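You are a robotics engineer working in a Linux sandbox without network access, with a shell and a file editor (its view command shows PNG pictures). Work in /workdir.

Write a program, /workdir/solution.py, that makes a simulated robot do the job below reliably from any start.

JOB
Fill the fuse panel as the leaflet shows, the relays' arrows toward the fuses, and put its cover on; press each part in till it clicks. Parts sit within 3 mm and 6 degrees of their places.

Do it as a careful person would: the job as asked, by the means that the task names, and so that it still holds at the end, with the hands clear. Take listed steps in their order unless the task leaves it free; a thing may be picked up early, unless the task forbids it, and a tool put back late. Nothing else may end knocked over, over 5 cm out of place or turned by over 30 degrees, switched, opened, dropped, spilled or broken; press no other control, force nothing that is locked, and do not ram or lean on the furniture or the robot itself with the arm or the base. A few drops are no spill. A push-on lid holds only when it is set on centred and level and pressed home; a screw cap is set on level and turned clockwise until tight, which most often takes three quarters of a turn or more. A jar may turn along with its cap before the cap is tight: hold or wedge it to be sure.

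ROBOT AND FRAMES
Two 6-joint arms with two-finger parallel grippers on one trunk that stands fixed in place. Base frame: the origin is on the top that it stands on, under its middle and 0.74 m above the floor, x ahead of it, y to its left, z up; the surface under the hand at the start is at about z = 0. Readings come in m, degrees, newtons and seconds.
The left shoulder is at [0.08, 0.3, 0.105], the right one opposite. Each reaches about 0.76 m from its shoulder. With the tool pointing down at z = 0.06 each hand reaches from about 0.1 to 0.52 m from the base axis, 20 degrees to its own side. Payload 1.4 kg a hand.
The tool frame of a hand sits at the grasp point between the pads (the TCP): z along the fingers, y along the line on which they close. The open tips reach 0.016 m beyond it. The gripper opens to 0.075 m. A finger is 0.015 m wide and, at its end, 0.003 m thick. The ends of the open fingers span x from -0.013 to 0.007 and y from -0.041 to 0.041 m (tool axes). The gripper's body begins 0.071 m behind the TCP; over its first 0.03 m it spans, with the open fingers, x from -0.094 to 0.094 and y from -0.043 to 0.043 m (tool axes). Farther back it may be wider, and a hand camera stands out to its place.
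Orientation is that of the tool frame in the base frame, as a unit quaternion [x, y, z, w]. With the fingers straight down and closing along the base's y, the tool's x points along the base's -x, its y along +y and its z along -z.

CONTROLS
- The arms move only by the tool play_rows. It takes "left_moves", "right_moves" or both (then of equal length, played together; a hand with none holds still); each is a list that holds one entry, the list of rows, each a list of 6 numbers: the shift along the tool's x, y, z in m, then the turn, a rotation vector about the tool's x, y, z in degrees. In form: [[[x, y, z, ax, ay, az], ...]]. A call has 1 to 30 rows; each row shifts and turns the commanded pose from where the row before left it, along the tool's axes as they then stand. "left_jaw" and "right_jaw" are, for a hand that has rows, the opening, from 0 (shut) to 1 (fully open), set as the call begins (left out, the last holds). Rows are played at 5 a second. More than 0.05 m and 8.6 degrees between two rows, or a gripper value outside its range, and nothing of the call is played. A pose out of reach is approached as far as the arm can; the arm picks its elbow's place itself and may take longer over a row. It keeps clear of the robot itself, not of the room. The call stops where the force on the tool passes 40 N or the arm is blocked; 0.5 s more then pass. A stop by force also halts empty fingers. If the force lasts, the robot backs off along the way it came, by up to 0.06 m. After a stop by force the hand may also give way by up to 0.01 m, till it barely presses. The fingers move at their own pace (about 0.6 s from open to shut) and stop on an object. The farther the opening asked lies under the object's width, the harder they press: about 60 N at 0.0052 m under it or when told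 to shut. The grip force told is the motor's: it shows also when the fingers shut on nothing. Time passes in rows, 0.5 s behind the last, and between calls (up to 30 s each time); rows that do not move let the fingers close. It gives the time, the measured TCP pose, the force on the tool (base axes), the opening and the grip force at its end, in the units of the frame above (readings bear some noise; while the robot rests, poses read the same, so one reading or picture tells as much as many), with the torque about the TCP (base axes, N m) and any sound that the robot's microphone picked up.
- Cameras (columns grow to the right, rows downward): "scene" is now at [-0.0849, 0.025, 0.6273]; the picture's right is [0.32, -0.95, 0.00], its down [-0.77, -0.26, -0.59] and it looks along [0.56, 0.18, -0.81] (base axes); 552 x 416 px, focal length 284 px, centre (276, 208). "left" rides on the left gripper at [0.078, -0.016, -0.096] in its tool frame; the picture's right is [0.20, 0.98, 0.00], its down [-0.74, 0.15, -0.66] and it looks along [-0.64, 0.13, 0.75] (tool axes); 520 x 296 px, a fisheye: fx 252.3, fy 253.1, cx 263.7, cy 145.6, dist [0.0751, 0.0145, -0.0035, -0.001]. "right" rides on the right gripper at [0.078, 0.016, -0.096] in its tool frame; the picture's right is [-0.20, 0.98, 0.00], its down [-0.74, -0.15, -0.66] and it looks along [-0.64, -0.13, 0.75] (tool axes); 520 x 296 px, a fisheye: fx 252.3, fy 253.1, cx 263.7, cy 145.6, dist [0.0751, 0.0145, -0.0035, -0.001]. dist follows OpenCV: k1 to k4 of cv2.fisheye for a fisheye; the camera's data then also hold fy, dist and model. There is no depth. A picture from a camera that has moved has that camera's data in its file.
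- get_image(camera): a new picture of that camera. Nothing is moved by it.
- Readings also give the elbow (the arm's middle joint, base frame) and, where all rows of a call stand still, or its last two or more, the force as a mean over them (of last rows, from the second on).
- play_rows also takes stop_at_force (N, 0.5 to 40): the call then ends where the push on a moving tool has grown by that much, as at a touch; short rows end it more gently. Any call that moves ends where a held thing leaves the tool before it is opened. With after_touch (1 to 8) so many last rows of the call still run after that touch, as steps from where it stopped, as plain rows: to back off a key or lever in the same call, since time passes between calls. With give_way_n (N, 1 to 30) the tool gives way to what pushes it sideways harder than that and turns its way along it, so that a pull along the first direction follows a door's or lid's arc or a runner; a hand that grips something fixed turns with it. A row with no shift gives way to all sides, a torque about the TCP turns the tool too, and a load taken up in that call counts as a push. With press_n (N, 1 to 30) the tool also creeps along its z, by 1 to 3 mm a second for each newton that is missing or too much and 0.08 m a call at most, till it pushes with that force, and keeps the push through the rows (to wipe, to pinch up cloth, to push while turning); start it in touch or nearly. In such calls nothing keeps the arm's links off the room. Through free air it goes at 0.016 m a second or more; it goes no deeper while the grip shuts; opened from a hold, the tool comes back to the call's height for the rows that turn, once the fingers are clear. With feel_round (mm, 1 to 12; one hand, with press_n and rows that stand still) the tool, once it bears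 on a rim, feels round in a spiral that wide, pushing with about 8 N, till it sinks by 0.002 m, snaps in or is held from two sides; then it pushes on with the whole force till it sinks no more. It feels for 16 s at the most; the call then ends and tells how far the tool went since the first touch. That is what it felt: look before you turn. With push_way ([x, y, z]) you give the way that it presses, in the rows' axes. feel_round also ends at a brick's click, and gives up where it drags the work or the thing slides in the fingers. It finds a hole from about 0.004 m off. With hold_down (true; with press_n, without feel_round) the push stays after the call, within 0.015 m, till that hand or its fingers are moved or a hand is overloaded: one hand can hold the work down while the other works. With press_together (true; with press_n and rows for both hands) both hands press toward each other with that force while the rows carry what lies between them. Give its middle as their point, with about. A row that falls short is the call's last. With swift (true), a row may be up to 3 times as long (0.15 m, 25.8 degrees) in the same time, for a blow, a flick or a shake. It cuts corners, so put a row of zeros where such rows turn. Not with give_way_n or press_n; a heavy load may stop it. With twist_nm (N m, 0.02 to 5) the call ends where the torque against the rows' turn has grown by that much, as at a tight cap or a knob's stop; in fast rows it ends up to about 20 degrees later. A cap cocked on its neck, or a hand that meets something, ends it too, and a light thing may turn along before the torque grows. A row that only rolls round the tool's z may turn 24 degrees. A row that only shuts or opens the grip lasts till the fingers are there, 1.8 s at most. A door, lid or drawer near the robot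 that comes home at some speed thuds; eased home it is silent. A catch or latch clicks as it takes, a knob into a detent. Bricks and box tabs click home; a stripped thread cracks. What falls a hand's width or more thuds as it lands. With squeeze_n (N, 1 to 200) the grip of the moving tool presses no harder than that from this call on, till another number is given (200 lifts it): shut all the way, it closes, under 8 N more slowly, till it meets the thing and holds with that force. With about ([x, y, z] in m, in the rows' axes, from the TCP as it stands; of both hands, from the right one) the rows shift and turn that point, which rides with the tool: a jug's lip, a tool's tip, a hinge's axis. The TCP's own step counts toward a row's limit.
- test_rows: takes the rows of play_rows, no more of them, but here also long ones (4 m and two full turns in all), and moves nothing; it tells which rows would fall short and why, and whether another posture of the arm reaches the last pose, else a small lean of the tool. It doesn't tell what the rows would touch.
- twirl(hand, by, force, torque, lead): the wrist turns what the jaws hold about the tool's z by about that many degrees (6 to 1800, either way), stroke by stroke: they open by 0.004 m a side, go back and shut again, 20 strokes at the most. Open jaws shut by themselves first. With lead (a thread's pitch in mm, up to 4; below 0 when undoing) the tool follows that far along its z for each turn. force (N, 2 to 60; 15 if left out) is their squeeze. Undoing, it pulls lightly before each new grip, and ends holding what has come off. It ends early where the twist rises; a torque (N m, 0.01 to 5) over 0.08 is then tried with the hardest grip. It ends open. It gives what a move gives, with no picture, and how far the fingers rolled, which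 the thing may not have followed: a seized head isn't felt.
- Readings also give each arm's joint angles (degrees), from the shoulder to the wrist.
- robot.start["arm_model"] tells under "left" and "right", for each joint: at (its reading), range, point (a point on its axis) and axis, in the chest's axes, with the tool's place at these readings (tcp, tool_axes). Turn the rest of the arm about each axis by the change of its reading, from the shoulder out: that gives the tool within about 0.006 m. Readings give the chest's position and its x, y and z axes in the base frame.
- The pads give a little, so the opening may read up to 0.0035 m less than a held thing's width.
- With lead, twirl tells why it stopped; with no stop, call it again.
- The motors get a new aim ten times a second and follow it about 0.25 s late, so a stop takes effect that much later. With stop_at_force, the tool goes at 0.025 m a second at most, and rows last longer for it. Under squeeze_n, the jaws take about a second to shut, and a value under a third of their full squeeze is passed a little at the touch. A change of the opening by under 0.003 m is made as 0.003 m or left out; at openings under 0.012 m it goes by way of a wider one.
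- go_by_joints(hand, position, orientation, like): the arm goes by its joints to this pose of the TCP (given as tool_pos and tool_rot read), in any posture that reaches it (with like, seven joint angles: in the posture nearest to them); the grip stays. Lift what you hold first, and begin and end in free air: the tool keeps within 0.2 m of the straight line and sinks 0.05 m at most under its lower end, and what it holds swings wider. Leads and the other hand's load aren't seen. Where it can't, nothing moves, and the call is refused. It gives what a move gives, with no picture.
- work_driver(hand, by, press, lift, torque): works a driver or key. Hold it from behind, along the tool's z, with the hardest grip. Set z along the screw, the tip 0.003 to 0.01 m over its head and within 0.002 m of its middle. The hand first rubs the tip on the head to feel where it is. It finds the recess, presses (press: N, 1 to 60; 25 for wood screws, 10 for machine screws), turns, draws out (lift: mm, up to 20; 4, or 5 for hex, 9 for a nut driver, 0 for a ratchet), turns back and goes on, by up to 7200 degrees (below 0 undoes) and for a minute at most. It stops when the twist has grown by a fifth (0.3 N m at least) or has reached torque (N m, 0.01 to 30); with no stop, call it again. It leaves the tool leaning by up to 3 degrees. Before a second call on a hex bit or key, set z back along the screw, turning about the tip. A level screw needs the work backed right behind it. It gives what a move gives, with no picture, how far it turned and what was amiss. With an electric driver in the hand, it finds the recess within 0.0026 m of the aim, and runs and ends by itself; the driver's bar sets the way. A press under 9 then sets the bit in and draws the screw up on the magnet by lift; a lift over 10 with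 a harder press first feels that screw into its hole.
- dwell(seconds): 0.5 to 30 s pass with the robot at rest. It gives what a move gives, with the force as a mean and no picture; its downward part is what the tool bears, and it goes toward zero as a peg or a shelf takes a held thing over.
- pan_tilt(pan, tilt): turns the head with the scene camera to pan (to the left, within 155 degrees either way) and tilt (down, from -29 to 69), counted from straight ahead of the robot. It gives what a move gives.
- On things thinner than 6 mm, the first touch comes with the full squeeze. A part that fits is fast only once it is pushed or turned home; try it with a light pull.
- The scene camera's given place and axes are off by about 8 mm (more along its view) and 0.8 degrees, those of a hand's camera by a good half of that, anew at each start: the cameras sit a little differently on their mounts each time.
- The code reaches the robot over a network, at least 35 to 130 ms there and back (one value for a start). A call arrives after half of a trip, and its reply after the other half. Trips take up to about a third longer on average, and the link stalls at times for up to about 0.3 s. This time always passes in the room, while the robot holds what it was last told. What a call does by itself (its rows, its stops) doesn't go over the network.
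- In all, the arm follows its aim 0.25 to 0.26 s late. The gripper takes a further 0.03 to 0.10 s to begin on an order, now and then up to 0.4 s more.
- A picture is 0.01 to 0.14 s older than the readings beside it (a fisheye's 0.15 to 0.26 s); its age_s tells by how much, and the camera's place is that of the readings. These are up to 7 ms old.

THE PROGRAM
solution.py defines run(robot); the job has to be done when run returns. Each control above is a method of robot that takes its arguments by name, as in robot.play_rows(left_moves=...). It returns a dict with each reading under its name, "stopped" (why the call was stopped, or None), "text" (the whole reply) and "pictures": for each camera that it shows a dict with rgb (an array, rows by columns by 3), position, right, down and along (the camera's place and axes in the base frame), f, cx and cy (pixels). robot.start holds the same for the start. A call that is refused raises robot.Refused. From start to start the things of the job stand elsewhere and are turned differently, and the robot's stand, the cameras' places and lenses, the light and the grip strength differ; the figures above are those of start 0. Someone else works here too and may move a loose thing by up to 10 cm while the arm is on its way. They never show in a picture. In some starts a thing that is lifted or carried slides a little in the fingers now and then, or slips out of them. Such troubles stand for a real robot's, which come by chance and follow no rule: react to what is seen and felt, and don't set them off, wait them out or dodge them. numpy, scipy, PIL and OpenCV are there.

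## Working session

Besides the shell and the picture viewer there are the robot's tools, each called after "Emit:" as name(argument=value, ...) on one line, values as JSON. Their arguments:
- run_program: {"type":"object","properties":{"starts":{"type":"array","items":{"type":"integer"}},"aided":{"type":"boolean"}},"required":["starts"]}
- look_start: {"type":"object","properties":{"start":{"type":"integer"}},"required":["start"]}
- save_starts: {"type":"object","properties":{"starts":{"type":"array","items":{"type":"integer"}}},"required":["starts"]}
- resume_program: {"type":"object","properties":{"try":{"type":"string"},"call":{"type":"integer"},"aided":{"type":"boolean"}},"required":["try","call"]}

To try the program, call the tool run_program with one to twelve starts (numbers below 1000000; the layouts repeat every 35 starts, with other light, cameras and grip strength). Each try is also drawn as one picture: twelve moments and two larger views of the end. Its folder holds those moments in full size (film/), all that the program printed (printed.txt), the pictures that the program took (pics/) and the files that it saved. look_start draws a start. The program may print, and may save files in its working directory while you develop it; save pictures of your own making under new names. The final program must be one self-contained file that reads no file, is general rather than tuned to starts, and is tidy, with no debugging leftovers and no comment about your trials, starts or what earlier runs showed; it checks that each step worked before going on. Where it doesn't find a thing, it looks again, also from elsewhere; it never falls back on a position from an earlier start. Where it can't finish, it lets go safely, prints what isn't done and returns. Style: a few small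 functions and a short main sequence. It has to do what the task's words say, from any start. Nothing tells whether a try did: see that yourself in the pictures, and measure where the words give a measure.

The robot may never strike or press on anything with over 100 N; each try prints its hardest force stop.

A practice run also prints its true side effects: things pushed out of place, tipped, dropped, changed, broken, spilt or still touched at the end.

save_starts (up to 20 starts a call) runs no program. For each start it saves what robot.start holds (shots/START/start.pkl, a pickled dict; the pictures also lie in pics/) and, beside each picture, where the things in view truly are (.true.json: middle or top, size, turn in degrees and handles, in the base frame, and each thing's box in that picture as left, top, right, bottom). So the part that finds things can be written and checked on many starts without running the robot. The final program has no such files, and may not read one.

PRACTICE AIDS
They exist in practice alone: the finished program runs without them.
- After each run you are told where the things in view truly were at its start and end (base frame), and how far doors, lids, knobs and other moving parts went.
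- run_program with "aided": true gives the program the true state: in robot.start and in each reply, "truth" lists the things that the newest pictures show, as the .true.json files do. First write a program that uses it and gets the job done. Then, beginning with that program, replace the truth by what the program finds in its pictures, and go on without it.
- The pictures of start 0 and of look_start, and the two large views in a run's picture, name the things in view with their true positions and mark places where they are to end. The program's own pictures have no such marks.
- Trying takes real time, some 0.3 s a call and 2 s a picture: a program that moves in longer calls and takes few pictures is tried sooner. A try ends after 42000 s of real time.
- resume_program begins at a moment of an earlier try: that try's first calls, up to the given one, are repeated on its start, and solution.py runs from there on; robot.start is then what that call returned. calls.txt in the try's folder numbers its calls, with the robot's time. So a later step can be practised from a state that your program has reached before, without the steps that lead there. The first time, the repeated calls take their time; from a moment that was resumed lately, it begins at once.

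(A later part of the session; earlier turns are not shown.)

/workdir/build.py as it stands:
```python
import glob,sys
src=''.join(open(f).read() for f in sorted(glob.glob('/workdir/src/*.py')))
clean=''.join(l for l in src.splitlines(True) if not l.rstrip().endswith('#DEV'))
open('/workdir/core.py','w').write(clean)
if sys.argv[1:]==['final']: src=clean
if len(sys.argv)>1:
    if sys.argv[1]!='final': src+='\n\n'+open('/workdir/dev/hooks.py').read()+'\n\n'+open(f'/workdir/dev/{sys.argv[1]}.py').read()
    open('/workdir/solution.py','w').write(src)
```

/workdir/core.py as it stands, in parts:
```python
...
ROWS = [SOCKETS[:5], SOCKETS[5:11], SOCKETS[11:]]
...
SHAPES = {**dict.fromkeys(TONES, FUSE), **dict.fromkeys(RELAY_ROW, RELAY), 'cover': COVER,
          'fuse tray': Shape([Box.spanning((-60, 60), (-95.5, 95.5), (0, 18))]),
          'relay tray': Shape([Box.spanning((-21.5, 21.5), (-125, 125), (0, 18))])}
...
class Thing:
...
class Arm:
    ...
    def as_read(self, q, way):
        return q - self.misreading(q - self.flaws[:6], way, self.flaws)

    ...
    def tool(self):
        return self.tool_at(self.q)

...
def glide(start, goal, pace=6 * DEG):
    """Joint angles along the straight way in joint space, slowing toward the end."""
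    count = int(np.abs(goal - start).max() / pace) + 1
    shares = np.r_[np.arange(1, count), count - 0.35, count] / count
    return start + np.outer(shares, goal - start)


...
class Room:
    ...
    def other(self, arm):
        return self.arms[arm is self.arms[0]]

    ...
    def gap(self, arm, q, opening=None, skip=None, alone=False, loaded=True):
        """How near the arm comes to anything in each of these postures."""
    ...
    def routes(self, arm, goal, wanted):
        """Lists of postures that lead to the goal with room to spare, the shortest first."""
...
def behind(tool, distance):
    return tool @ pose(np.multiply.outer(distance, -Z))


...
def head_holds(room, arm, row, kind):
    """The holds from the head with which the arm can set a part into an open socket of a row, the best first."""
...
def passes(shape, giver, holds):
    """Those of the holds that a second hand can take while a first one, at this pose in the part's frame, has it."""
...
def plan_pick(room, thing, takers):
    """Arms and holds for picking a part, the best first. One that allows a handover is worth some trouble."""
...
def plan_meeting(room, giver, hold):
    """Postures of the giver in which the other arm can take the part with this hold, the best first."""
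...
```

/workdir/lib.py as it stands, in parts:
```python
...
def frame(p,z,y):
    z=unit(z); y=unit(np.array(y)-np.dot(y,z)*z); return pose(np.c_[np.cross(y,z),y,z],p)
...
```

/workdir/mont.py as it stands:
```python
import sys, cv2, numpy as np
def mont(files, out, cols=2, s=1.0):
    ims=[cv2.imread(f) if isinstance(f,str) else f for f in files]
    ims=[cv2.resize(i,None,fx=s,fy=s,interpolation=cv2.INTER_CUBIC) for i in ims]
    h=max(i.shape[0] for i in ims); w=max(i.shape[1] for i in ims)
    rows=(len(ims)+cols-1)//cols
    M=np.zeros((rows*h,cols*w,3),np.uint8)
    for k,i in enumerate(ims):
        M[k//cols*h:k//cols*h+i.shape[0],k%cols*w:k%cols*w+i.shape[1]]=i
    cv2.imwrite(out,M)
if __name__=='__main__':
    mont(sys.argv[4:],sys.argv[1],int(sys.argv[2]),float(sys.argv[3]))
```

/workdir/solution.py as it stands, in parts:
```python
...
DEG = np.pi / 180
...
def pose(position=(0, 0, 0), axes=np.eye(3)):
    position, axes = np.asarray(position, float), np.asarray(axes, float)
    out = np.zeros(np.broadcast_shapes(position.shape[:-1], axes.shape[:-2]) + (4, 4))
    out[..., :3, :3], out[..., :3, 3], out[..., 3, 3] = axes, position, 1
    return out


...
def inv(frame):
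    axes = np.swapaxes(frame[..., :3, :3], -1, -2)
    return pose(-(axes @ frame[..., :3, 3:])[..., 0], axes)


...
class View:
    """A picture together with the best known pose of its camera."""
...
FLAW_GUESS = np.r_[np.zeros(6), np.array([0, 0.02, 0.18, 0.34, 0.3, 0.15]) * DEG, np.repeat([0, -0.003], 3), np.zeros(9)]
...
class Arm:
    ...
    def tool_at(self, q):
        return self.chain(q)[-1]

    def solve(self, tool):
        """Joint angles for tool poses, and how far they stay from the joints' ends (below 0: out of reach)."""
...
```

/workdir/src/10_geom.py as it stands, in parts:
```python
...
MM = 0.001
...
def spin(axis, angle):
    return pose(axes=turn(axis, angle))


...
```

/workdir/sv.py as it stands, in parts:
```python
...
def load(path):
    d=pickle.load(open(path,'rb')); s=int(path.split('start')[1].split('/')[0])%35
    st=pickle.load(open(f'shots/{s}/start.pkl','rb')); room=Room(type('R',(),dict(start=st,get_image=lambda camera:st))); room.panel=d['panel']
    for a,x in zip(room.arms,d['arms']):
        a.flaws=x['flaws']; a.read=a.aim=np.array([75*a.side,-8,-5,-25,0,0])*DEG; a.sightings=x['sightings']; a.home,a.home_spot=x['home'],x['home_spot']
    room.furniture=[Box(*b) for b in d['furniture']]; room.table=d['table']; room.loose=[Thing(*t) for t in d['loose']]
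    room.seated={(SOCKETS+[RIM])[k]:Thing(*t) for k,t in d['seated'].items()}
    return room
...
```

```bash
cd /workdir && cat src/70_holds.py src/40_arm.py
```

```text
# ---------------------------------------------------------------- how to hold a part

# Tool axes, in a part's frame, for fingers that close along its x, y or z.
ACROSS = np.array([spin(Z, 90 * DEG), np.eye(4), spin(X, 90 * DEG)])
POCKET_DEPTH = 6 * MM
APPROACH = 40 * MM


@dataclass(eq=False)
class Hold:
    """The tool's pose in a thing's frame, with the thing's width between the pads and the opening to come with."""
    frame: np.ndarray
    width: float
    opening: float
    cost: float = 0
    socket: Socket = None


def behind(tool, distance):
    return tool @ pose(np.multiply.outer(distance, -Z))


def closing_axis(hold_frame):
    return np.abs(hold_frame[:3, 1]).argmax()


def seats(room, socket):
    """The frames that a part may have when it is home in its socket."""
    shape = SHAPES[socket.kind]
    height = shape.length if shape is COVER else 2 * shape.half[2] - POCKET_DEPTH
    yaws = {RELAY: [0], FUSE: [-90, 90], COVER: [0, 180]}[shape]
    return [room.panel @ pose(socket.mouth + height * Z) @ HEAD_UP @ spin(Z, yaw * DEG) for yaw in yaws]


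def way_in(room, arm, socket, hold, graze=1 * MM):
    """The seat that the arm reaches best with this hold, and how much room its joints have on the way down."""
    options = []
    for seat in seats(room, socket):
        q, spare = arm.solve(pose(np.outer([0, 20 * MM, 42 * MM], Z)) @ seat @ hold.frame)
        # A nearly straight elbow is too stiff to feel the way in.
        spare = np.minimum(spare, q[:, 2] + 41 * DEG)
        clear = spare.min() > 0 and room.gap(arm, q, hold.width + 7 * MM, alone=True, loaded=False).min() > -graze
        options.append((seat, spare.min() if clear else -1))
    return max(options, key=lambda option: option[1])


def head_holds(room, arm, row, kind):
    """The holds from the head with which the arm can set a part into an open socket of a row, the best first."""
    half, holds = SHAPES[kind].half, []
    sockets = [socket for socket in row if socket.kind == kind and socket not in room.seated]
    for socket, axis, flip, lean in itertools.product(sockets, (0, 1), (0, np.pi), (0, -10, 10, -20, 20, -30, 30)):
        frame = pose((9 - abs(lean) / 15) * MM * Z) @ ACROSS[axis] @ spin(Y, lean * DEG) @ spin(Z, flip) @ pose(-TIP * Z)
        hold = Hold(frame, 2 * half[axis], 2 * half[axis] + 16 * MM, socket=socket)
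        spare = way_in(room, arm, socket, hold)[1]
        if spare > 4 * DEG:
            hold.cost = (lean / 22) ** 2 + ramp(spare, 14 * DEG, 4 * DEG)
            holds.append(hold)
    return sorted(holds, key=lambda hold: hold.cost)


def passes(shape, giver, holds):
    """Those of the holds that a second hand can take while a first one, at this pose in the part's frame, has it."""
    axis, tried = closing_axis(giver), set()
    boxes = [box.at(giver) for extra in (0, 16 * MM) for box in hand_boxes(2 * shape.half[axis] + extra)]
    for hold in holds:
        if closing_axis(hold.frame) + axis == 1 and hold.frame.tobytes() not in tried:
            tried.add(hold.frame.tobytes())
            points = np.concatenate([hand_points(hold.width), hand_points(hold.opening)])
            if gap_to(boxes, place(behind(hold.frame, np.array([0, 0.015, 0.03])), points)).min() > 2.5 * MM:
                yield hold


def side_holds(thing, rich):
    """Holds that come at a resting part from above; the rich choice also has askew and off-centre ones."""
    shape, holds = thing.shape, []
    rolls, slides = ((0, -6, 6, -14, 14), (0, -6, 6)) if rich else ([0], [0])
    options = grid(np.arange(24) * 15, (0, 180), rolls, slides, (0.67, 0.35, 0, -0.4), (16, 7))
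    lean, flip, roll, slide, share, slack = (options * [DEG, DEG, DEG, MM, 1, MM]).T
    for axis in range(3):
        width, aim = (shape.length, shape.length / 2) if axis == 2 else (2 * shape.half[axis], 1.2 * shape.half[2])
        axes = ACROSS[axis] @ spin(Y, lean) @ spin(Z, flip)
        extent = (shape.half / (np.abs(axes[:, :3, 2]) + 1e-9)).min(-1)
        frames = pose(aim * Z) @ axes @ pose(np.outer(slide, X) + np.outer(share * extent, Z)) @ spin(X, roll) @ pose(-TIP * Z)
        tools = thing.frame @ frames
        lowest = place(tools, [TIP * Z])[:, 0, 2] - 6 * MM * np.abs(tools[:, 2, 0]) - (width + slack) / 2 * np.abs(tools[:, 2, 1])
        tilt, overlap = np.arccos(np.clip(-tools[:, 2, 2], -1, 1)), extent * (1 + share) - np.abs(np.sin(roll)) * width / 2
        # A finger may get wedged between a relay's blades.
        costs = ((tilt / (30 * DEG)) ** 2 + np.abs(roll) / (8 * DEG) + np.abs(slide) / (6 * MM) + 0.8 * (slack < 10 * MM)
                 + 4 * ramp(overlap, 8 * MM, 2 * MM) ** 2 + np.abs(overlap - 17 * MM) / 0.05 + (axis == 2) * (6 if shape is RELAY else 1))
        fitting = (tilt < 50 * DEG) & (lowest > 0.9 * MM) & (overlap > 2 * MM)
        holds += [Hold(frames[i], width, width + slack[i], costs[i]) for i in np.flatnonzero(fitting)]
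    return holds


def rate_holds(room, thing, holds):
    """The arms and holds with which a thing can be reached, with costs that grow where it is tight, the best first."""
    rated = []
    for arm, opening in itertools.product(room.arms, {hold.opening for hold in holds}):
        some = [hold for hold in holds if hold.opening == opening]
        tools = thing.frame @ np.array([hold.frame for hold in some])
        q, spare = arm.solve(behind(tools[:, None], np.array([0, 0.4, 1]) * APPROACH))
        spare = spare.min(1)
        for stage in range(3):
            alive = spare > 2 * DEG
            gaps = np.full(len(some), 1.) if stage == 0 else gaps
            gaps[alive] = np.minimum(gaps[alive], room.gap(arm, q[alive, stage], opening, thing, alone=True))
            spare[gaps < -1 * MM] = 0
        costs = 8 * ramp(gaps, 6 * MM, -1 * MM) ** 2 + 2 * ramp(spare, 12 * DEG, 2 * DEG) ** 2
        rated += [(some[i].cost + costs[i] + 2 * room.failures_like(arm, tools[i]), arm, some[i]) for i in np.flatnonzero(spare > 2 * DEG)]
    return sorted(rated, key=lambda option: option[0])


def plan_pick(room, thing, takers):
    """Arms and holds for picking a part, the best first. One that allows a handover is worth some trouble."""
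    rolls, setbacks = [spin(Z, k * 90 * DEG) for k in range(4 if thing.shape is RELAY else 1)], room.setbacks_at(thing.middle)
    rated = rate_holds(room, thing, side_holds(thing, False))
    if setbacks or not rated or rated[0][0] > 2.5:
        rated = rate_holds(room, thing, side_holds(thing, True))
    costs = np.array([cost for cost, _, _ in rated]) + 3.5
    for i, (cost, arm, hold) in enumerate(rated[:150]):
        if cost < costs.min() + 0.7:
            onward = [next(passes(thing.shape, roll @ hold.frame, takers[room.other(arm)]), None) for roll in rolls]
            costs[i] = cost + np.mean([min(one.cost, 3) if one else 3.5 for one in onward])
    return [rated[i][1:] for i in np.argsort(costs + room.random.uniform(0, min(setbacks, 2), len(costs)))]


def plan_meeting(room, giver, hold):
    """Postures of the giver in which the other arm can take the part with this hold, the best first."""
    taker, count = room.other(giver), 30000
    parts = pose(room.random.uniform((0.1, -0.13, 0.07), (0.32, 0.13, 0.19), (count, 3)), Rotation.random(count, room.random).as_matrix())
    spare = np.full(count, 25 * DEG)
    for distance, (arm, frame) in itertools.product((0, 0.05), [(giver, inv(giver.load.frame)), (taker, hold.frame)]):
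        spare = np.minimum(spare, arm.solve(parts @ behind(frame, distance))[1])
        parts, spare = parts[spare > 8 * DEG], spare[spare > 8 * DEG]
    spots = parts[:, :3, 3]
    worth = 2 * spare - 3 * spots[:, 2] + 6 * np.minimum(PANEL_BOXES[0].at(room.panel).distance(spots * [1, 1, 0]).clip(0), 0.06)
    parts = parts[np.argsort(-worth)[:150]]
    mine, theirs = giver.solve(parts @ inv(giver.load.frame))[0], taker.solve(parts @ hold.frame)[0]
    gaps = np.min([room.gap(giver, mine, 0.04, alone=True), room.gap(taker, theirs, 0.04, alone=True),
                   room.gap(taker, taker.solve(parts @ behind(hold.frame, 0.05))[0], 0.04, alone=True),
                   ball_gap(arm_balls(giver.chain(mine)), BALL_RADII, arm_balls(taker.chain(theirs)), BALL_RADII)], 0)
    return mine[gaps > 0.025]


def plan_lay(room, arm, giver):
    """Tool poses that lay the held part on free table where the giver can pick it from above, the best first."""
    load, count = arm.load, 4000
    sides = load.frame[:3, :2 if load.shape is RELAY else 1].T
    side = max([*sides, *-sides], key=lambda axis: axis[2] - 0.3 * abs(axis[1]))
    down = turn(unit(np.cross(Z, side) + 1e-9 * Y), min(np.arccos(np.clip(side[2], -1, 1)), 38 * DEG)) @ Z
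    attitude = pose(axes=Rotation.align_vectors([-Z], [down])[0].as_matrix())
    lowest = place(attitude, np.concatenate([hand_points(arm.opening + 12 * MM)] + [box.corners() for box in load.boxes]))[:, 2].min()
    spots = room.random.uniform((0.08, -0.4, 1.5 * MM - lowest), (0.45, 0.4, 1.5 * MM - lowest), (count, 3))
    tools = pose(spots, turn(Z, room.random.uniform(-np.pi, np.pi, count))) @ attitude
    parts = tools @ load.frame
    middles = place(parts, [load.shape.half * Z]) * [1, 1, 0] + 5 * MM * Z
    facing = heading(parts[:, :3, 2] - 0.3 * tools[:, :3, 2])
    picks = pose(middles[:, 0] + 0.03 * Z, turn(Z, facing)) @ HEAD_UP
    q, spare = arm.solve(behind(tools[:, None], np.array([0, APPROACH])))
    spare = np.minimum(spare.min(1), giver.solve(picks)[1])
    space = np.min([box.distance(middles[:, 0]) for box in room.boxes()], 0)
    worth = np.minimum(spare, 20 * DEG) / (20 * DEG) + np.minimum(space, 0.065) / 0.02 - 2 * np.abs(spots[:, 1] - 0.1 * giver.side)
    worth += ramp(POLE[0].distance(middles[:, 0]), 0.06, 0.15)
    best = np.argsort(-np.where((spare > 4 * DEG) & (space > 0.03), worth, -9))[:60]
    gaps = np.minimum(*(room.gap(arm, q[best, stage], arm.opening + 12 * MM, alone=True) for stage in (0, 1)))
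    return tools[best[(gaps > 4 * MM) & (spare[best] > 4 * DEG) & (space[best] > 0.03)]]


def leeway(room, spots, skip):
    """How much free table there is around each spot. The arms' bases and the pole call for a wide berth."""
    rim = sample(cv2.distanceTransform(np.uint8(room.table), cv2.DIST_L2, 3), (spots - CELLS[0, 0])[None, :, 1::-1] / CELL)[0] * CELL
    posts = [norm((spots - post)[:, :2]) - 0.1 for post in (room.arms[0].base, room.arms[1].base, POLE[0].frame[:3, 3])]
    return np.min([rim, *posts, *(box.distance(spots) for box in room.boxes(skip))], 0).clip(max=0.06)


def plan_drag(room, thing):
    """Arms, tool poses on top of a cramped part, and shifts that would give it more room, the best first."""
    count, random, boxes = 6000, room.random, room.boxes(thing)
    shifts = turn(Z, random.uniform(-np.pi, np.pi, count)) @ X * random.uniform(0.03, 0.06, (count, 1))
    gains = leeway(room, thing.middle + shifts, thing) - leeway(room, thing.middle[None], thing)
    track = thing.middle + np.linspace(0, 1, 6)[:, None] * shifts[:, None]
    useful = (gains > 12 * MM) & (gap_to(boxes, track) > min(gap_to(boxes, track[:1, :1])[0] - 2 * MM, 0.02))
    tilts = random.uniform(0, 45 * DEG, count)
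    axes = turn(Z, random.uniform(-np.pi, np.pi, count)) @ turn(Y, np.pi + tilts) @ turn(Z, random.uniform(-np.pi, np.pi, count))
    top = np.append(thing.middle[:2], thing.boxes[0].corners()[:, 2].max())
    tools, plans = pose(top + np.outer(np.abs(axes[:, 2, :2]) @ (6 * MM, 3 * MM), Z), axes) @ pose(-TIP * Z), []
    for arm in room.arms:
        q, spare = arm.solve(np.stack([behind(tools, APPROACH), tools, pose(shifts) @ tools], 1))
        some = np.flatnonzero(useful & (spare.min(1) > 5 * DEG))[:300]
        gaps = room.gap(arm, q[some].reshape(-1, 6), 0, thing, alone=True).reshape(-1, 3).min(1) if len(some) else []
        plans += [(gains[i] + 3 * gap - 0.01 * tilts[i], arm, tools[i], shifts[i]) for i, gap in zip(some, gaps) if gap > 3 * MM]
    return [plan[1:] for plan in sorted(plans, key=lambda plan: -plan[0])]


# ---------------------------------------------------------------- the arms

JOINT_AXES = (Z, Y, Y, Y, X, Z)
LINKS = np.array([[0, 0, 0], [20, 0, 105], [0, 0, 264], [245, 0, 60], [0, 0, -74], [0, 0, 0]]) * MM
FLANGE = pose([-44 * MM, 0, -166.3 * MM], np.diag([-1., 1, -1]))
JOINT_RANGE = np.array([[-145, -85, -85, -175, -85, -115], [170, 115, 83, -5, 85, 115]]) * DEG
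FRICTION = np.array([0.3, 1.0, 0.8, 0.68, 0.67, 0.6]) * DEG
STIFFNESS = np.array([80, 80, 80, 10, 10, 10])
BACKLASH = np.array([0.16, 0.06, 0, 0.02, 0.08, 0.08]) * DEG
# What is to be learnt of an arm: joint offsets, sag, joint scale errors, and the shifts of its camera and its base.
FLAW_GUESS = np.r_[np.zeros(6), np.array([0, 0.02, 0.18, 0.34, 0.3, 0.15]) * DEG, np.repeat([0, -0.003], 3), np.zeros(9)]
FLAW_SPREAD = np.r_[np.array([0.7, 0.7, 0.7, 2.2, 1.7, 2.5, 0.01, 0.04, 0.05, 0.08, 0.25, 0.15]) * DEG, np.full(6, 0.004),
                    np.array([3.5, 3.5, 7]) * MM, np.full(3, 0.4 * DEG), np.array([12, 8, 6]) * MM]
HOME_SAG = np.array([3, 0, -3.5]) * MM
FULL_OPENING = 75 * MM
TIP = 16 * MM
COVER_WEIGHT = 3.3


class Arm:
    """One arm. Joint angles named q are true ones; read, aim and sent (the aim plus the burden) are in the motors' own terms."""

    def __init__(self, robot, name):
        self.robot, self.name = robot, name
        self.side = 1 if name == 'left' else -1
        axes = np.array([[0.2 * self.side, 0.98, 0], [-0.74, 0.15 * self.side, -0.66], [-0.64, 0.13 * self.side, 0.75]])
        self.mount = pose([0.078, -0.016 * self.side, -0.096], Rotation.from_matrix(axes.T).as_matrix())
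        self.flaws, self.sightings = FLAW_GUESS.copy(), []
        self.load, self.width, self.tables, self.heard = None, 0, [], ''
        self.lens = robot.get_image(camera=name)['pictures'][name]
        self.note(robot.start)
        self.aim = self.sent = self.read
        self.anchored = False
        self.home, self.home_spot = self.read, robot.start[name + '_tool_pos'] + HOME_SAG

    @property
    def base(self):
        return np.array([0.06, 0.3 * self.side, 0]) + self.flaws[24:]

    def chain(self, q):
        """The frames of the six joints and of the tool."""
        frames = [pose(self.base)]
        for j, (link, axis) in enumerate(zip(LINKS, JOINT_AXES)):
            frames.append(frames[-1] @ pose(link, turn(axis, q[..., j])))
        return frames[1:] + [frames[-1] @ FLANGE]

    def tool_at(self, q):
        return self.chain(q)[-1]

    def solve(self, tool):
        """Joint angles for tool poses, and how far they stay from the joints' ends (below 0: out of reach)."""
        wrist = tool @ inv(FLANGE)
        spot = wrist[..., :3, 3] - self.base
        q1 = heading(spot)
        rest = turn(Z, -q1) @ wrist[..., :3, :3]
        pitch = wrap(np.arctan2(rest[..., 0, 2], rest[..., 2, 2]) + 0.5) - 0.5
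        q5 = -np.arcsin(np.clip(rest[..., 1, 2], -1, 1))
        q6 = np.arctan2(rest[..., 1, 0], rest[..., 1, 1])
        out = norm(spot[..., :2]) - LINKS[1, 0] - LINKS[4, 2] * np.sin(pitch)
        up = spot[..., 2] - LINKS[1, 2] - LINKS[4, 2] * np.cos(pitch)
        upper, fore = LINKS[2, 2], norm(LINKS[3])
        cosine = (out ** 2 + up ** 2 - upper ** 2 - fore ** 2) / (2 * upper * fore)
        bend = np.arccos(np.clip(cosine, -1, 1))
        q2 = np.arctan2(out, up) - np.arctan2(fore * np.sin(bend), upper + fore * np.cos(bend))
        q3 = bend - np.arctan2(LINKS[3, 0], LINKS[3, 2])
        q = np.stack([q1, q2, q3, pitch - q2 - q3, q5, q6], -1)
        room = np.minimum(q - JOINT_RANGE[0], JOINT_RANGE[1] - q).min(-1)
        return q, np.minimum(room, np.minimum(bend - 15 * DEG, (norm(spot[..., :2]) - 0.07) * 5))

    def weight_torques(self, q):
        frames = self.chain(q)
        masses = ((frames[2][..., :3, 3], 1.2, 2), (frames[3][..., :3, 3], 1.0, 3),
                  (place(frames[6], [[0, 0, -0.1]])[..., 0, :], 1.0, 6))
        return np.stack([sum(mass * (np.cross(spot - frames[j][..., :3, 3], -9.8 * Z) * (frames[j][..., :3, :3] @ axis)).sum(-1)
                             for spot, mass, borne_by in masses if j < borne_by)
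                         for j, axis in enumerate(JOINT_AXES)], -1)

    def misreading(self, q, way, flaws):
        """By how much the true joint angles exceed the read ones."""
        return (flaws[..., :6] + flaws[..., 6:12] * self.weight_torques(q)
                + flaws[..., 12:18] * (q - JOINT_RANGE.mean(0)) - BACKLASH * way)

    def tool_with(self, flaws, read, way):
        return pose(flaws[..., 24:] - self.flaws[24:]) @ self.tool_at(read + self.misreading(read, way, flaws))

    def as_read(self, q, way):
        return q - self.misreading(q - self.flaws[:6], way, self.flaws)

    @property
    def way(self):
        """The side on which each joint leans against its friction."""
        return np.tanh((self.aim - self.read) / 0.003)

    @property
    def q(self):
        return self.read + self.misreading(self.read, self.way, self.flaws)

    @property
    def tool(self):
        return self.tool_at(self.q)

    @property
    def eye(self):
        """The camera's pose in the tool frame."""
        return self.mount @ twist(self.flaws[18:24])

    def note(self, reply):
        self.reply, self.heard = reply, self.heard + reply['text']
        axes = Rotation.from_quat(reply[self.name + '_tool_rot']).as_matrix()
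        self.read = self.solve(pose(reply[self.name + '_tool_pos'] + self.flaws[24:], axes))[0]
        self.opening = reply[self.name + '_opening']

    def look(self):
        view = View(self.robot.get_image(camera=self.name)['pictures'][self.name], self.tool @ self.eye)
        self.tables += [colour for colour in [table_colour(view)] if colour is not None]
        view.table = np.median(self.tables[-25:] or [150 * TABLE_TONE], 0)
        return view

    def anchor(self):
        """Make the commanded pose known, by a joint move to where the arm already is; tell whether that worked."""
        aim, sent = self.read, self.read + self.burden(self.read)
        tool = pose(-self.flaws[24:]) @ self.tool_at(sent)
        try:
            self.note(self.robot.go_by_joints(hand=self.name, position=tool[:3, 3].tolist(), like=self.reply[self.name + '_joint angles'],
                                              orientation=Rotation.from_matrix(tool[:3, :3]).as_quat().tolist()))
        except self.robot.Refused:
            log('NOANCHOR', self.name)  #DEV
            return False
        self.aim, self.sent, self.anchored = aim, sent, True
        return True

    def rows(self, aims):
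        tools = self.tool_at(aims)
        return untwist(inv(tools[:-1]) @ tools[1:]) / np.repeat([1, DEG], 3)

    def objection(self, path, onward):
        """What the robot itself says against a path and a few postures after it, such as meeting its body; empty if nothing."""
        some = np.unique(np.linspace(0, len(path) - 1, 30 - len(onward)).round().astype(int))
        aims = np.r_[[self.sent], self.as_read(np.r_[path[some], onward], 0)]
        try:
            text = self.robot.test_rows(**{self.name + '_moves': [self.rows(aims).tolist()]})['text']
        except self.robot.Refused as refusal:
            return f'refused: {refusal}'
        return text if 'fall short' in text else ''

    def send(self, aims, opening=None):
        """Play the rows that lead the motors' aim through these joint angles."""
        aims = np.array(aims)
        path = np.r_[[self.sent], aims + self.burden(aims)]
        while True:
            rows = self.rows(path)
            long = np.flatnonzero((norm(rows[:, :3]) > 0.049) | (norm(rows[:, 3:]) > 8.5))
            if not len(long):
                break
            path = np.insert(path, long + 1, (path[long] + path[long + 1]) / 2, axis=0)
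        jaw = {} if opening is None else {self.name + '_jaw': float(np.clip(opening / FULL_OPENING, 0, 1))}
        for first in range(0, len(rows), 30):
            self.note(self.robot.play_rows(**{self.name + '_moves': [rows[first:first + 30].tolist()]}, **jaw))
            if self.reply['stopped'] or 'out of reach' in self.reply['text']:
                self.aim, self.sent, self.anchored = self.read, self.read, False
                if self.reply['stopped']:
                    raise Stopped(f'the {self.name} arm was stopped: {self.reply["stopped"]}')
                raise OutOfReach(f'the {self.name} arm fell short')
        self.aim, self.sent = aims[-1], path[-1]

    def yielding(self, q, point, force):
        """How far the soft joints have to be aimed past a posture for a point of the tool to exert a force."""
        frames = self.chain(q)
        spot = place(frames[-1], [point])[..., 0, :]
        return np.stack([(np.cross(spot - frame[..., :3, 3], force) * (frame[..., :3, :3] @ axis)).sum(-1)
                         for frame, axis in zip(frames, JOINT_AXES)], -1) / STIFFNESS

    def burden(self, q):
        """How far the joints have to be aimed past a posture to bear the load."""
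        if self.load and self.load.shape is COVER:
            return self.yielding(q, self.load.middle, COVER_WEIGHT * Z)
        return 0

    def follow(self, path, opening=None, extra=0):
        """Move through true joint angles, aiming past them by what friction holds back."""
        ways, way, last = [], np.sign(self.way), self.q
        for q in path:
            moves = np.abs(q - last) > 0.05 * DEG
            way, last = np.where(moves, np.sign(q - last), way), np.where(moves, q, last)
            ways.append(way)
        self.send(self.as_read(np.array(path), np.array(ways)) + FRICTION * ways + extra, opening)

    def line(self, goal, step=12 * MM, start=None):
        """Joint angles along the straight way to a tool pose."""
        start = self.tool if start is None else start
        change = untwist(inv(start) @ goal)
        count = int(max(norm(change[:3]) / step, norm(change[3:]) / (step * 3))) + 1
        q, room = self.solve(start @ twist(np.outer(np.arange(1, count + 1) / count, change)))
        if room.min() < -2 * DEG:
            raise OutOfReach(f'the {self.name} arm cannot reach along its way')
        return q

    def move(self, goal, step=12 * MM):
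        self.follow(self.line(goal, step))

    def settle(self, goal, tolerance=1 * MM):
        """Move to a tool pose, then nudge the joints that friction has left short of it."""
        self.move(goal)
        for _ in range(4):
            if norm(self.tool[:3, 3] - goal[:3, 3]) < tolerance:
                break
            error = self.solve(goal)[0] - self.q
            aim = np.where(np.sign(error) == np.sign(self.way), self.aim + 0.8 * error, self.read + 0.6 * error + np.sign(error) * FRICTION)
            aim = np.where(np.abs(error) < 0.15 * DEG, self.aim, aim)
            aim = self.read + np.clip(aim - self.read, -2.5 * FRICTION, 2.5 * FRICTION)
            self.send([(aim + self.aim) / 2, aim, aim])

    def back_off(self, shift):
        """Draw back in a straight line, as far as the arm can."""
        if not self.anchored:
            self.anchor()
        for share in (1, 0.7, 0.4):
            with contextlib.suppress(OutOfReach):
                return self.move(pose(share * shift) @ self.tool, 8 * MM)

    def grip(self, opening):
        self.send([self.aim] * 4, opening)

    def lean(self, tools, point, forces):
        """Pass through tool poses while a point of the tool exerts these forces. Tells whether a click was heard."""
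        q = self.solve(tools)[0] + np.zeros((len(forces), 1))
        self.heard = ''
        try:
            self.follow(q, extra=self.yielding(q, point, forces))
        except Stopped:
            # The jolt of a part that snaps home may stop the arm.
            if not self.clicked():
                raise
        return self.clicked()

    def clicked(self):
        sounds = re.findall(r'\b(snap|click|pop)', self.heard)
        return bool(sounds) and sounds[-1] != 'pop'


def glide(start, goal, pace=6 * DEG):
    """Joint angles along the straight way in joint space, slowing toward the end."""
    count = int(np.abs(goal - start).max() / pace) + 1
    shares = np.r_[np.arange(1, count), count - 0.35, count] / count
    return start + np.outer(shares, goal - start)


def calibrate(arms, panel):
    """Fit the arms' flaws and the panel's place to all sightings of the panel."""
    corners = grid((-60, 40), (-70, 70), [0]) * MM

    def misses(trials):
        panels = pose(trials[:, :3], turn(Z, trials[:, 3]))[:, None]
        errors = [(trials[:, 2:3] - PANEL_TOP) / (0.3 * MM), (trials[:, :2] - panel[:2, 3]) / 0.05]
        for arm, flaws in zip(arms, np.split(trials[:, 4:], 2, axis=1)):
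            home = arm.tool_with(flaws, arm.home, 0)[:, :3, 3] - arm.home_spot
            errors += [(flaws - FLAW_GUESS) / FLAW_SPREAD, home / (2.5 * MM)]
            if arm.sightings:
                read, way, seen = (np.array(column) for column in zip(*arm.sightings))
                expected = inv(arm.tool_with(flaws[:, None], read, way) @ arm.mount @ twist(flaws[:, None, 18:24])) @ panels
                errors.append((place(expected, corners) - place(seen, corners)).reshape(len(trials), -1) / (0.8 * MM))
        return np.concatenate(errors, 1)

    guess = np.r_[panel[:3, 3], heading(panel[:3, 0]), arms[0].flaws, arms[1].flaws]
    best = fit(misses, guess, np.full(len(guess), 1e-6), 8)
    arms[0].flaws, arms[1].flaws = np.split(best[4:], 2)
    return pose(best[:3], turn(Z, best[3]))
```

```bash
cd /workdir && ls keep131 | tail -20; ls runs/058_start131; sed -n 285,325p runs/058_start131/calls.txt | cut -c1-260; cat sv.py
```

```text
317_left.json
317_left.png
326_right.json
326_right.png
331_left.json
331_left.png
337_left.json
337_left.png
calls.txt
film
film.png
pics
printed.txt
solution.py
285 455.5 s test_rows
286 462.2 s play_rows
287 467.8 s play_rows
288 467.8 s get_image
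289 469.3 s go_by_joints
290 469.5 s test_rows
291 475.1 s play_rows
292 475.9 s go_by_joints
293 476.0 s get_image
294 477.9 s play_rows
295 479.1 s play_rows
296 480.2 s play_rows
297 481.4 s play_rows
298 482.6 s play_rows
299 482.6 s get_image
300 484.6 s play_rows
301 486.2 s play_rows
302 487.8 s play_rows
303 489.8 s play_rows
304 508.3 s play_rows
305 525.8 s play_rows
306 543.3 s go_by_joints
307 543.4 s test_rows
308 545.2 s play_rows
309 565.2 s play_rows
310 583.8 s play_rows
311 602.5 s play_rows
312 620.4 s play_rows
313 639.0 s go_by_joints
314 639.1 s test_rows
315 640.5 s play_rows
316 658.3 s play_rows
317 676.9 s play_rows
318 694.5 s play_rows
319 713.4 s play_rows
320 732.1 s play_rows
321 750.5 s play_rows
322 768.9 s play_rows
323 787.5 s play_rows
324 808.1 s play_rows
325 825.9 s play_rows
from core import *
import pickle,glob,time
from mont import mont
np.set_printoptions(precision=1,suppress=True,linewidth=170)
def unpack(d):
    v = View.__new__(View); vars(v).update(d); v.screens = [Box(*b) for b in d.get('screens', [])]; return v
def survey(s):
    d=pickle.load(open(sorted(glob.glob(f'runs/*_start{s}/survey.pk'))[-1],'rb')); d['views']=[unpack(v) for v in d['views']]; d['scenes']=[unpack(v) for v in d['scenes']]; return d
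def bgr(v): return v.rgb[...,::-1].clip(0,255).astype(np.uint8).copy()
import sys; sys.path.insert(0,'dev')
def offline(s,run=None):
    f=sorted(glob.glob(f'runs/{run or "*"}_start{s}/cal.state'))[-1]; d=pickle.load(open(f,'rb'))
    st=pickle.load(open(f'shots/{s}/start.pkl','rb')); room=Room(type('R',(),dict(start=st,get_image=lambda camera:st))); room.panel=d['panel']
    for a,x in zip(room.arms,d['arms']): a.flaws=x['flaws']; a.read=a.aim=x['read']
    return room
COL = {'twenty': 'yellow', 'thirty': 'green', 'forty': 'orange', 'fifty': 'red', 'sixty': 'blue', 'grey': 'grey', 'white': 'white'}
def load(path):
    d=pickle.load(open(path,'rb')); s=int(path.split('start')[1].split('/')[0])%35
    st=pickle.load(open(f'shots/{s}/start.pkl','rb')); room=Room(type('R',(),dict(start=st,get_image=lambda camera:st))); room.panel=d['panel']
    for a,x in zip(room.arms,d['arms']):
        a.flaws=x['flaws']; a.read=a.aim=np.array([75*a.side,-8,-5,-25,0,0])*DEG; a.sightings=x['sightings']; a.home,a.home_spot=x['home'],x['home_spot']
    room.furniture=[Box(*b) for b in d['furniture']]; room.table=d['table']; room.loose=[Thing(*t) for t in d['loose']]
    room.seated={(SOCKETS+[RIM])[k]:Thing(*t) for k,t in d['seated'].items()}
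    return room
import json as _j
from PIL import Image
def views_of(room,d,lo,hi):
    out=[]
    for f in sorted(glob.glob(d+'/pics/*.png'),key=lambda f:int(f.split('/')[-1].split('_')[0])):
        n,cam=f.split('/')[-1][:-4].split('_'); n=int(n)
        if not lo<=n<=hi or cam=='scene': continue
        pic=_j.load(open(f[:-4]+'.json')); pic['rgb']=np.array(Image.open(f).convert('RGB'))
        arm=room.arms[cam=='right']; v=View(pic)
        keep=arm.read; arm.read=arm.aim=arm.solve(pose(arm.flaws[24:])@v.frame@inv(arm.mount))[0]; arm.opening=0
        arm.robot=type('R',(),dict(get_image=staticmethod(lambda camera,pic=pic:{'pictures':{camera:pic}})))
        v=room.look(arm); v.n=n; out.append(v); arm.read=arm.aim=keep
    return out
def survey_views(room,d):
    fs=sorted(glob.glob(d+'/pics/*.png'),key=lambda f:int(f.split('/')[-1].split('_')[0]))
    L=open(d+'/log.txt').read().splitlines(); n=[int(l[1:l.index(']')]) for l in L if ' found ' in l][0]
    k=sum('get_image' in l for l in open(d+'/calls.txt').read().splitlines()[:n])
    fs=fs[3:3+k]; hand=[f for f in fs[2:] if 'scene' not in f]; num=lambda f:int(f.split('/')[-1].split('_')[0])
    skip=sum(len(a.sightings) for a in room.arms)
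    pic=_j.load(open([f for f in fs if 'scene' in f][-1][:-4]+'.json')); pic['rgb']=np.array(Image.open([f for f in fs if 'scene' in f][-1]).convert('RGB'))
    return views_of(room,d,num(hand[skip]),num(hand[-1])),View(pic)
def rgbmap(ev,level):
    for e in ev:
        for c in range(3): e.maps['c%d'%c]=e.view.rgb[...,c].copy()
    *m,w=overlay(ev,CELLS+level*Z,['c2','c1','c0']); return (np.dstack(m)*255).astype(np.uint8).copy(),w
```

```bash
cd /workdir && python3 build.py d1 >/dev/null; cp final_058.py solution.py; ls keep131 runs/058_start131/pics | tr '\n' ' '; cat > t131.py <<'E'
from sv import *
import json
room=load('runs/049_start61/k.state')
room.seated={}
for a in room.arms: a.flaws=FLAW_GUESS.copy()
for f in sorted(glob.glob('keep131/*.json')):
    pic=json.load(open(f)); pic['rgb']=np.zeros((296,520,3),np.uint8)
    arm=room.arms['right' in f]; v=View(pic)
    q=arm.solve(pose(arm.flaws[24:])@v.frame@inv(arm.mount))[0]
    print(f,q/DEG, (arm.tool_at(q)[:3,3]*1000), arm.tool_at(q)[:3,2]*10)
    arm.read=arm.aim=q
print(room.panel[:3,3]*1000)
L,R=room.arms
E
python3 t131.py
```

```text
keep131: 317_left.json 317_left.png 326_right.json 326_right.png 331_left.json 331_left.png 337_left.json 337_left.png  runs/058_start131/pics: 000_left.json 000_left.png 000_right.json 000_right.png 000_scene.json 000_scene.png 001_left.json 001_left.png 002_right.json 002_right.png 013_scene.json 013_scene.png 021_left.json 021_left.png 027_left.json 027_left.png 033_left.json 033_left.png 038_left.json 038_left.png 043_left.json 043_left.png 049_left.json 049_left.png 054_left.json 054_left.png 058_left.json 058_left.png 063_left.json 063_left.png 074_right.json 074_right.png 080_right.json 080_right.png 085_right.json 085_right.png 089_right.json 089_right.png 096_right.json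 096_right.png 100_right.json 100_right.png 105_right.json 105_right.png 109_right.json 109_right.png 114_right.json 114_right.png 118_right.json 118_right.png 123_right.json 123_right.png 127_right.json 127_right.png 132_right.json 132_right.png 136_right.json 136_right.png 142_right.json 142_right.png 147_right.json 147_right.png 153_right.json 153_right.png 157_right.json 157_right.png 163_right.json 163_right.png 170_right.json 170_right.png 175_right.json 175_right.png 182_left.json 182_left.png 187_left.json 187_left.png 191_left.json 191_left.png 195_left.json 195_left.png 200_left.json 200_left.png 204_left.json 204_left.png 208_left.json 208_left.png 213_left.json 213_left.png 217_left.json 217_left.png 222_left.json 222_left.png 230_right.json 230_right.png 242_left.json 242_left.png 259_right.json 259_right.png 279_right.json 279_right.png 292_right.json 292_right.png 300_right.json 300_right.png 311_right.json 311_right.png 317_left.json 317_left.png 326_right.json 326_right.png 331_left.json 331_left.png 337_left.json 337_left.png keep131/317_left.json [-86.8 -29.7  50.8 -74.2  14.4 -78.3] [160.4  -8.2 160.2] [ 2.9 -7.6 -5.8]
keep131/326_right.json [128.7  -6.3  62.5 -42.4 -58.1  70.2] [104.7 -94.8  77.7] [ 7.4  4.3 -5.1]
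keep131/331_left.json [-66.2   4.6  16.3 -49.9 -27.5  17.6] [123.9 -64.4 128.2] [-2.5 -5.8 -7.8]
keep131/337_left.json [-68.9   6.8  18.3 -56.7 -26.8  19.8] [113.4 -82.7 111.7] [-2.5 -6.  -7.6]
[ 332.5 -101.1   40. ]
```

View /workdir/v/e131.png

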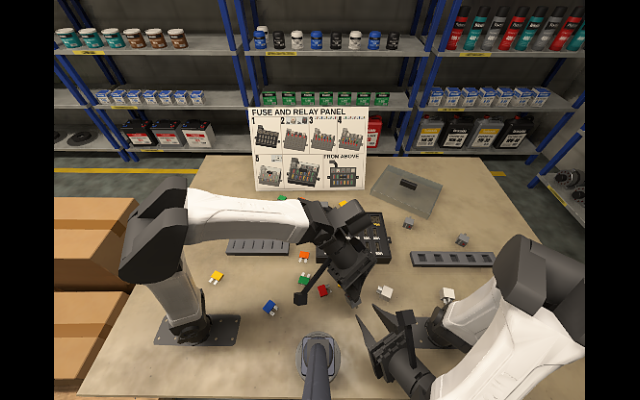

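```bash
cd /workdir && cat >> t131.py <<'E'
def put(a,q): a.read=a.aim=a.as_read(q,0)
t=L.tool@pose(15*MM*Z); put(L,L.solve(t)[0]); L.opening=0.028
L.load=Thing('grey',pose([0,0,7*MM]))
t=R.tool; put(R,R.solve(pose(-0.05*t[:3,2])@t)[0]); R.opening=0.044
print('q',R.q/DEG,L.q/DEG)
print('gap R',room.gap(R,R.q[None])*1000,'alone',room.gap(R,R.q[None],alone=True)*1000,'gap L',room.gap(L,L.q[None])*1000)
aside=lambda arm:np.array([75*arm.side,-8,-5,-25,0,0])*DEG
for a in (R,L):
  for w in (25,15,8):
    for k in range(3):
        t0=time.time(); r=list(itertools.islice(room.routes(a,aside(a),w*MM),1)); print(a.name,w,len(r) and len(r[0]),round(time.time()-t0,1))
p=glide(R.q,aside(R),2.5*DEG); print(room.gap(R,p)*1000); print(room.gap(R,p,alone=True)*1000)
keep=L.q; put(L,aside(L))
for w in (25,15,8):
    for k in range(3):
        t0=time.time(); r=list(itertools.islice(room.routes(R,aside(R),w*MM),1)); print('L parked',w,len(r) and len(r[0]),round(time.time()-t0,1))
put(L,keep)
E
python3 t131.py
```

```text
keep131/317_left.json [-86.8 -29.7  50.8 -74.2  14.4 -78.3] [160.4  -8.2 160.2] [ 2.9 -7.6 -5.8]
keep131/326_right.json [128.7  -6.3  62.5 -42.4 -58.1  70.2] [104.7 -94.8  77.7] [ 7.4  4.3 -5.1]
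keep131/331_left.json [-66.2   4.6  16.3 -49.9 -27.5  17.6] [123.9 -64.4 128.2] [-2.5 -5.8 -7.8]
keep131/337_left.json [-68.9   6.8  18.3 -56.7 -26.8  19.8] [113.4 -82.7 111.7] [-2.5 -6.  -7.6]
[ 332.5 -101.1   40. ]
q [143.1  -1.6  54.  -19.3 -51.8  47. ] [-70.    8.9  19.8 -59.6 -26.   20.8]
gap R [15.1] alone [39.1] gap L [15.2]
right 25 0 5.7
right 25 0 6.0
right 25 0 6.5
right 15 0 6.3
right 15 0 5.2
right 15 0 5.8
right 8 0 6.3
right 8 0 6.1
right 8 0 6.8
left 25 2 0.1
left 25 2 0.1
left 25 2 0.1
left 15 2 0.1
left 15 2 0.1
left 15 2 0.1
left 8 2 0.1
left 8 2 0.1
left 8 2 0.1
[  8.1   1.2  -1.   -3.6  -4.4  -5.1  -5.7  -5.3  -4.7  -4.3  -3.   -4.1  -6.9 -11.4 -15.5 -19.2 -22.4 -24.5 -21.8 -15.2  -6.7  -4.1  -5.2 -12.  -18.  -25.5 -32.  -36.6
 -38.4 -37.  -33.4 -31.2 -26.7 -20.3 -12.3  -3.6   4.6  13.7  20.   29.3  40.   50.   50.   50.   50.   50.   50.   50.   50.   50.   50.   50.   50.   50.   50.   50.
  50.   50.   50.   50.   50.   50.   50.   50.   50.   50.   50.   50.   50.   50.   50.   50.   50.   50.   50.   50.   50.   50.   50.   50.   50.   50.   50.   50.
  50.   50.   50.   50.   50. ]
[ 40.8  42.5  44.3  43.   40.3  34.8  27.9  21.2  14.9   8.9   3.3  -2.   -6.9 -11.4 -15.5 -19.2 -22.4 -24.5 -21.8 -15.2  -6.7   2.8  12.7  22.9  33.3  43.7  50.   50.
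  49.1  47.   45.4  44.2  43.2  42.8  43.   43.8  45.1  46.3  47.9  49.8  50.   50.   50.   50.   50.   50.   50.   50.   50.   50.   50.   50.   50.   50.   50.   50.
  50.   50.   50.   50.   50.   50.   50.   50.   50.   50.   50.   50.   50.   50.   50.   50.   50.   50.   50.   50.   50.   50.   50.   50.   50.   50.   50.   50.
  50.   50.   50.   50.   50. ]
L parked 25 3 2.2
L parked 25 3 1.9
L parked 25 0 4.5
L parked 15 3 2.0
L parked 15 3 2.3
L parked 15 3 2.0
L parked 8 3 2.4
L parked 8 3 2.5
L parked 8 3 2.6
```

```bash
cd /workdir && cat > t132.py <<'E'
from sv import *
room=load('runs/049_start61/k.state'); room.seated={}
aside=lambda arm:np.array([75*arm.side,-8,-5,-25,0,0])*DEG
def put(a,q): a.read=a.aim=a.as_read(q,0)
rng=np.random.default_rng(1)
for kind,row in (('grey',ROWS[0]),('red',ROWS[1]),('yellow',ROWS[2])):
  kind=[s.kind for s in row][0]
  for k in range(8):
    for a in room.arms: put(a,aside(a)); a.load=None; a.opening=0.02
    sh=SHAPES[kind]
    th=Thing(kind,pose([0.2,rng.uniform(-0.15,0.15),sh.half[0]])@spin(Z,rng.uniform(-3,3))@spin(Y,90*DEG))
    room.loose=[th]
    takers={arm: head_holds(room, arm, row, kind) for arm in room.arms}
    pl=plan_pick(room,th,takers)
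    if not pl: continue
    g,h=pl[0]; g.load=Thing(kind,inv(h.frame)); t=room.other(g)
    hold=next(passes(sh,h.frame,takers[t]),None)
    if hold is None: print('none'); continue
    qs=plan_meeting(room,g,hold)
    q=qs[0]; part=g.tool_at(q)@g.load.frame; qb=g.solve(behind(g.tool_at(q),0.05))[0]; qt=t.solve(behind(part@hold.frame,0.05))[0]
    print(kind,g.name,len(qs),'spot',part[:3,3]*1000,'q1 giver',(qb[0]/DEG).round(),'taker',(qt[0]/DEG).round())
E
python3 t132.py; grep -n "park(\|travel(" src/*
```

```text
grey left 23 spot [205.2   0.1 127. ] q1 giver -29.0 taker 80.0
grey left 26 spot [138.4  41.3 130.6] q1 giver -25.0 taker 65.0
grey left 38 spot [312.9 103.1 107.3] q1 giver -4.0 taker 74.0
grey left 28 spot [219.4  49.   89.5] q1 giver -14.0 taker 66.0
grey left 30 spot [247.7  77.7  74.6] q1 giver -11.0 taker 75.0
grey left 31 spot [252.1  51.3  85.8] q1 giver -12.0 taker 84.0
grey left 29 spot [162.6  53.9  96.5] q1 giver -24.0 taker 79.0
grey left 43 spot [249.7  72.4  81.4] q1 giver -25.0 taker 78.0
none
red left 53 spot [283.8  72.9 102.6] q1 giver -20.0 taker 73.0
red left 42 spot [307.  121.5 105.7] q1 giver 5.0 taker 65.0
red right 30 spot [274.7  95.1 148.9] q1 giver 31.0 taker -79.0
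red left 73 spot [183.6  57.   73.8] q1 giver -105.0 taker 41.0
red left 52 spot [292.8 106.5  99.2] q1 giver 5.0 taker 70.0
red right 22 spot [268.  111.1 122.8] q1 giver 37.0 taker -90.0
red left 38 spot [306.2 120.1  95.3] q1 giver 4.0 taker 60.0
yellow right 26 spot [212.5 102.3 116.5] q1 giver 45.0 taker -117.0
yellow right 39 spot [254.9  81.8 170.1] q1 giver 33.0 taker -98.0
yellow left 82 spot [307.7  61.8 110.6] q1 giver -8.0 taker 64.0
yellow left 66 spot [287.4  98.3  83.9] q1 giver -11.0 taker 53.0
yellow right 29 spot [280.2  58.5 116.5] q1 giver 27.0 taker -65.0
yellow left 57 spot [262.2  50.   87.4] q1 giver -25.0 taker 73.0
yellow left 63 spot [253.2  93.4 127.6] q1 giver -9.0 taker 59.0
yellow right 25 spot [182.9 101.8 109.1] q1 giver 46.0 taker -117.0
src/50_room.py:166:    def travel(self, arm, goal, opening=None):
src/50_room.py:170:    def park(self, arm):
src/50_room.py:173:            self.travel(arm, aside)
src/50_room.py:214:    room.park(room.other(arm))
src/50_room.py:232:    room.park(room.other(arm))
src/60_survey.py:223:    room.park(room.other(arm))
src/80_job.py:51:            room.park(room.other(arm))
src/80_job.py:116:        room.park(room.other(arm))
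src/80_job.py:147:    room.park(room.other(arm))
src/80_job.py:194:    room.park(room.other(giver))
src/80_job.py:233:    room.park(giver)
src/90_main.py:8:        room.park(arm)
src/90_main.py:74:                room.park(arm)
```

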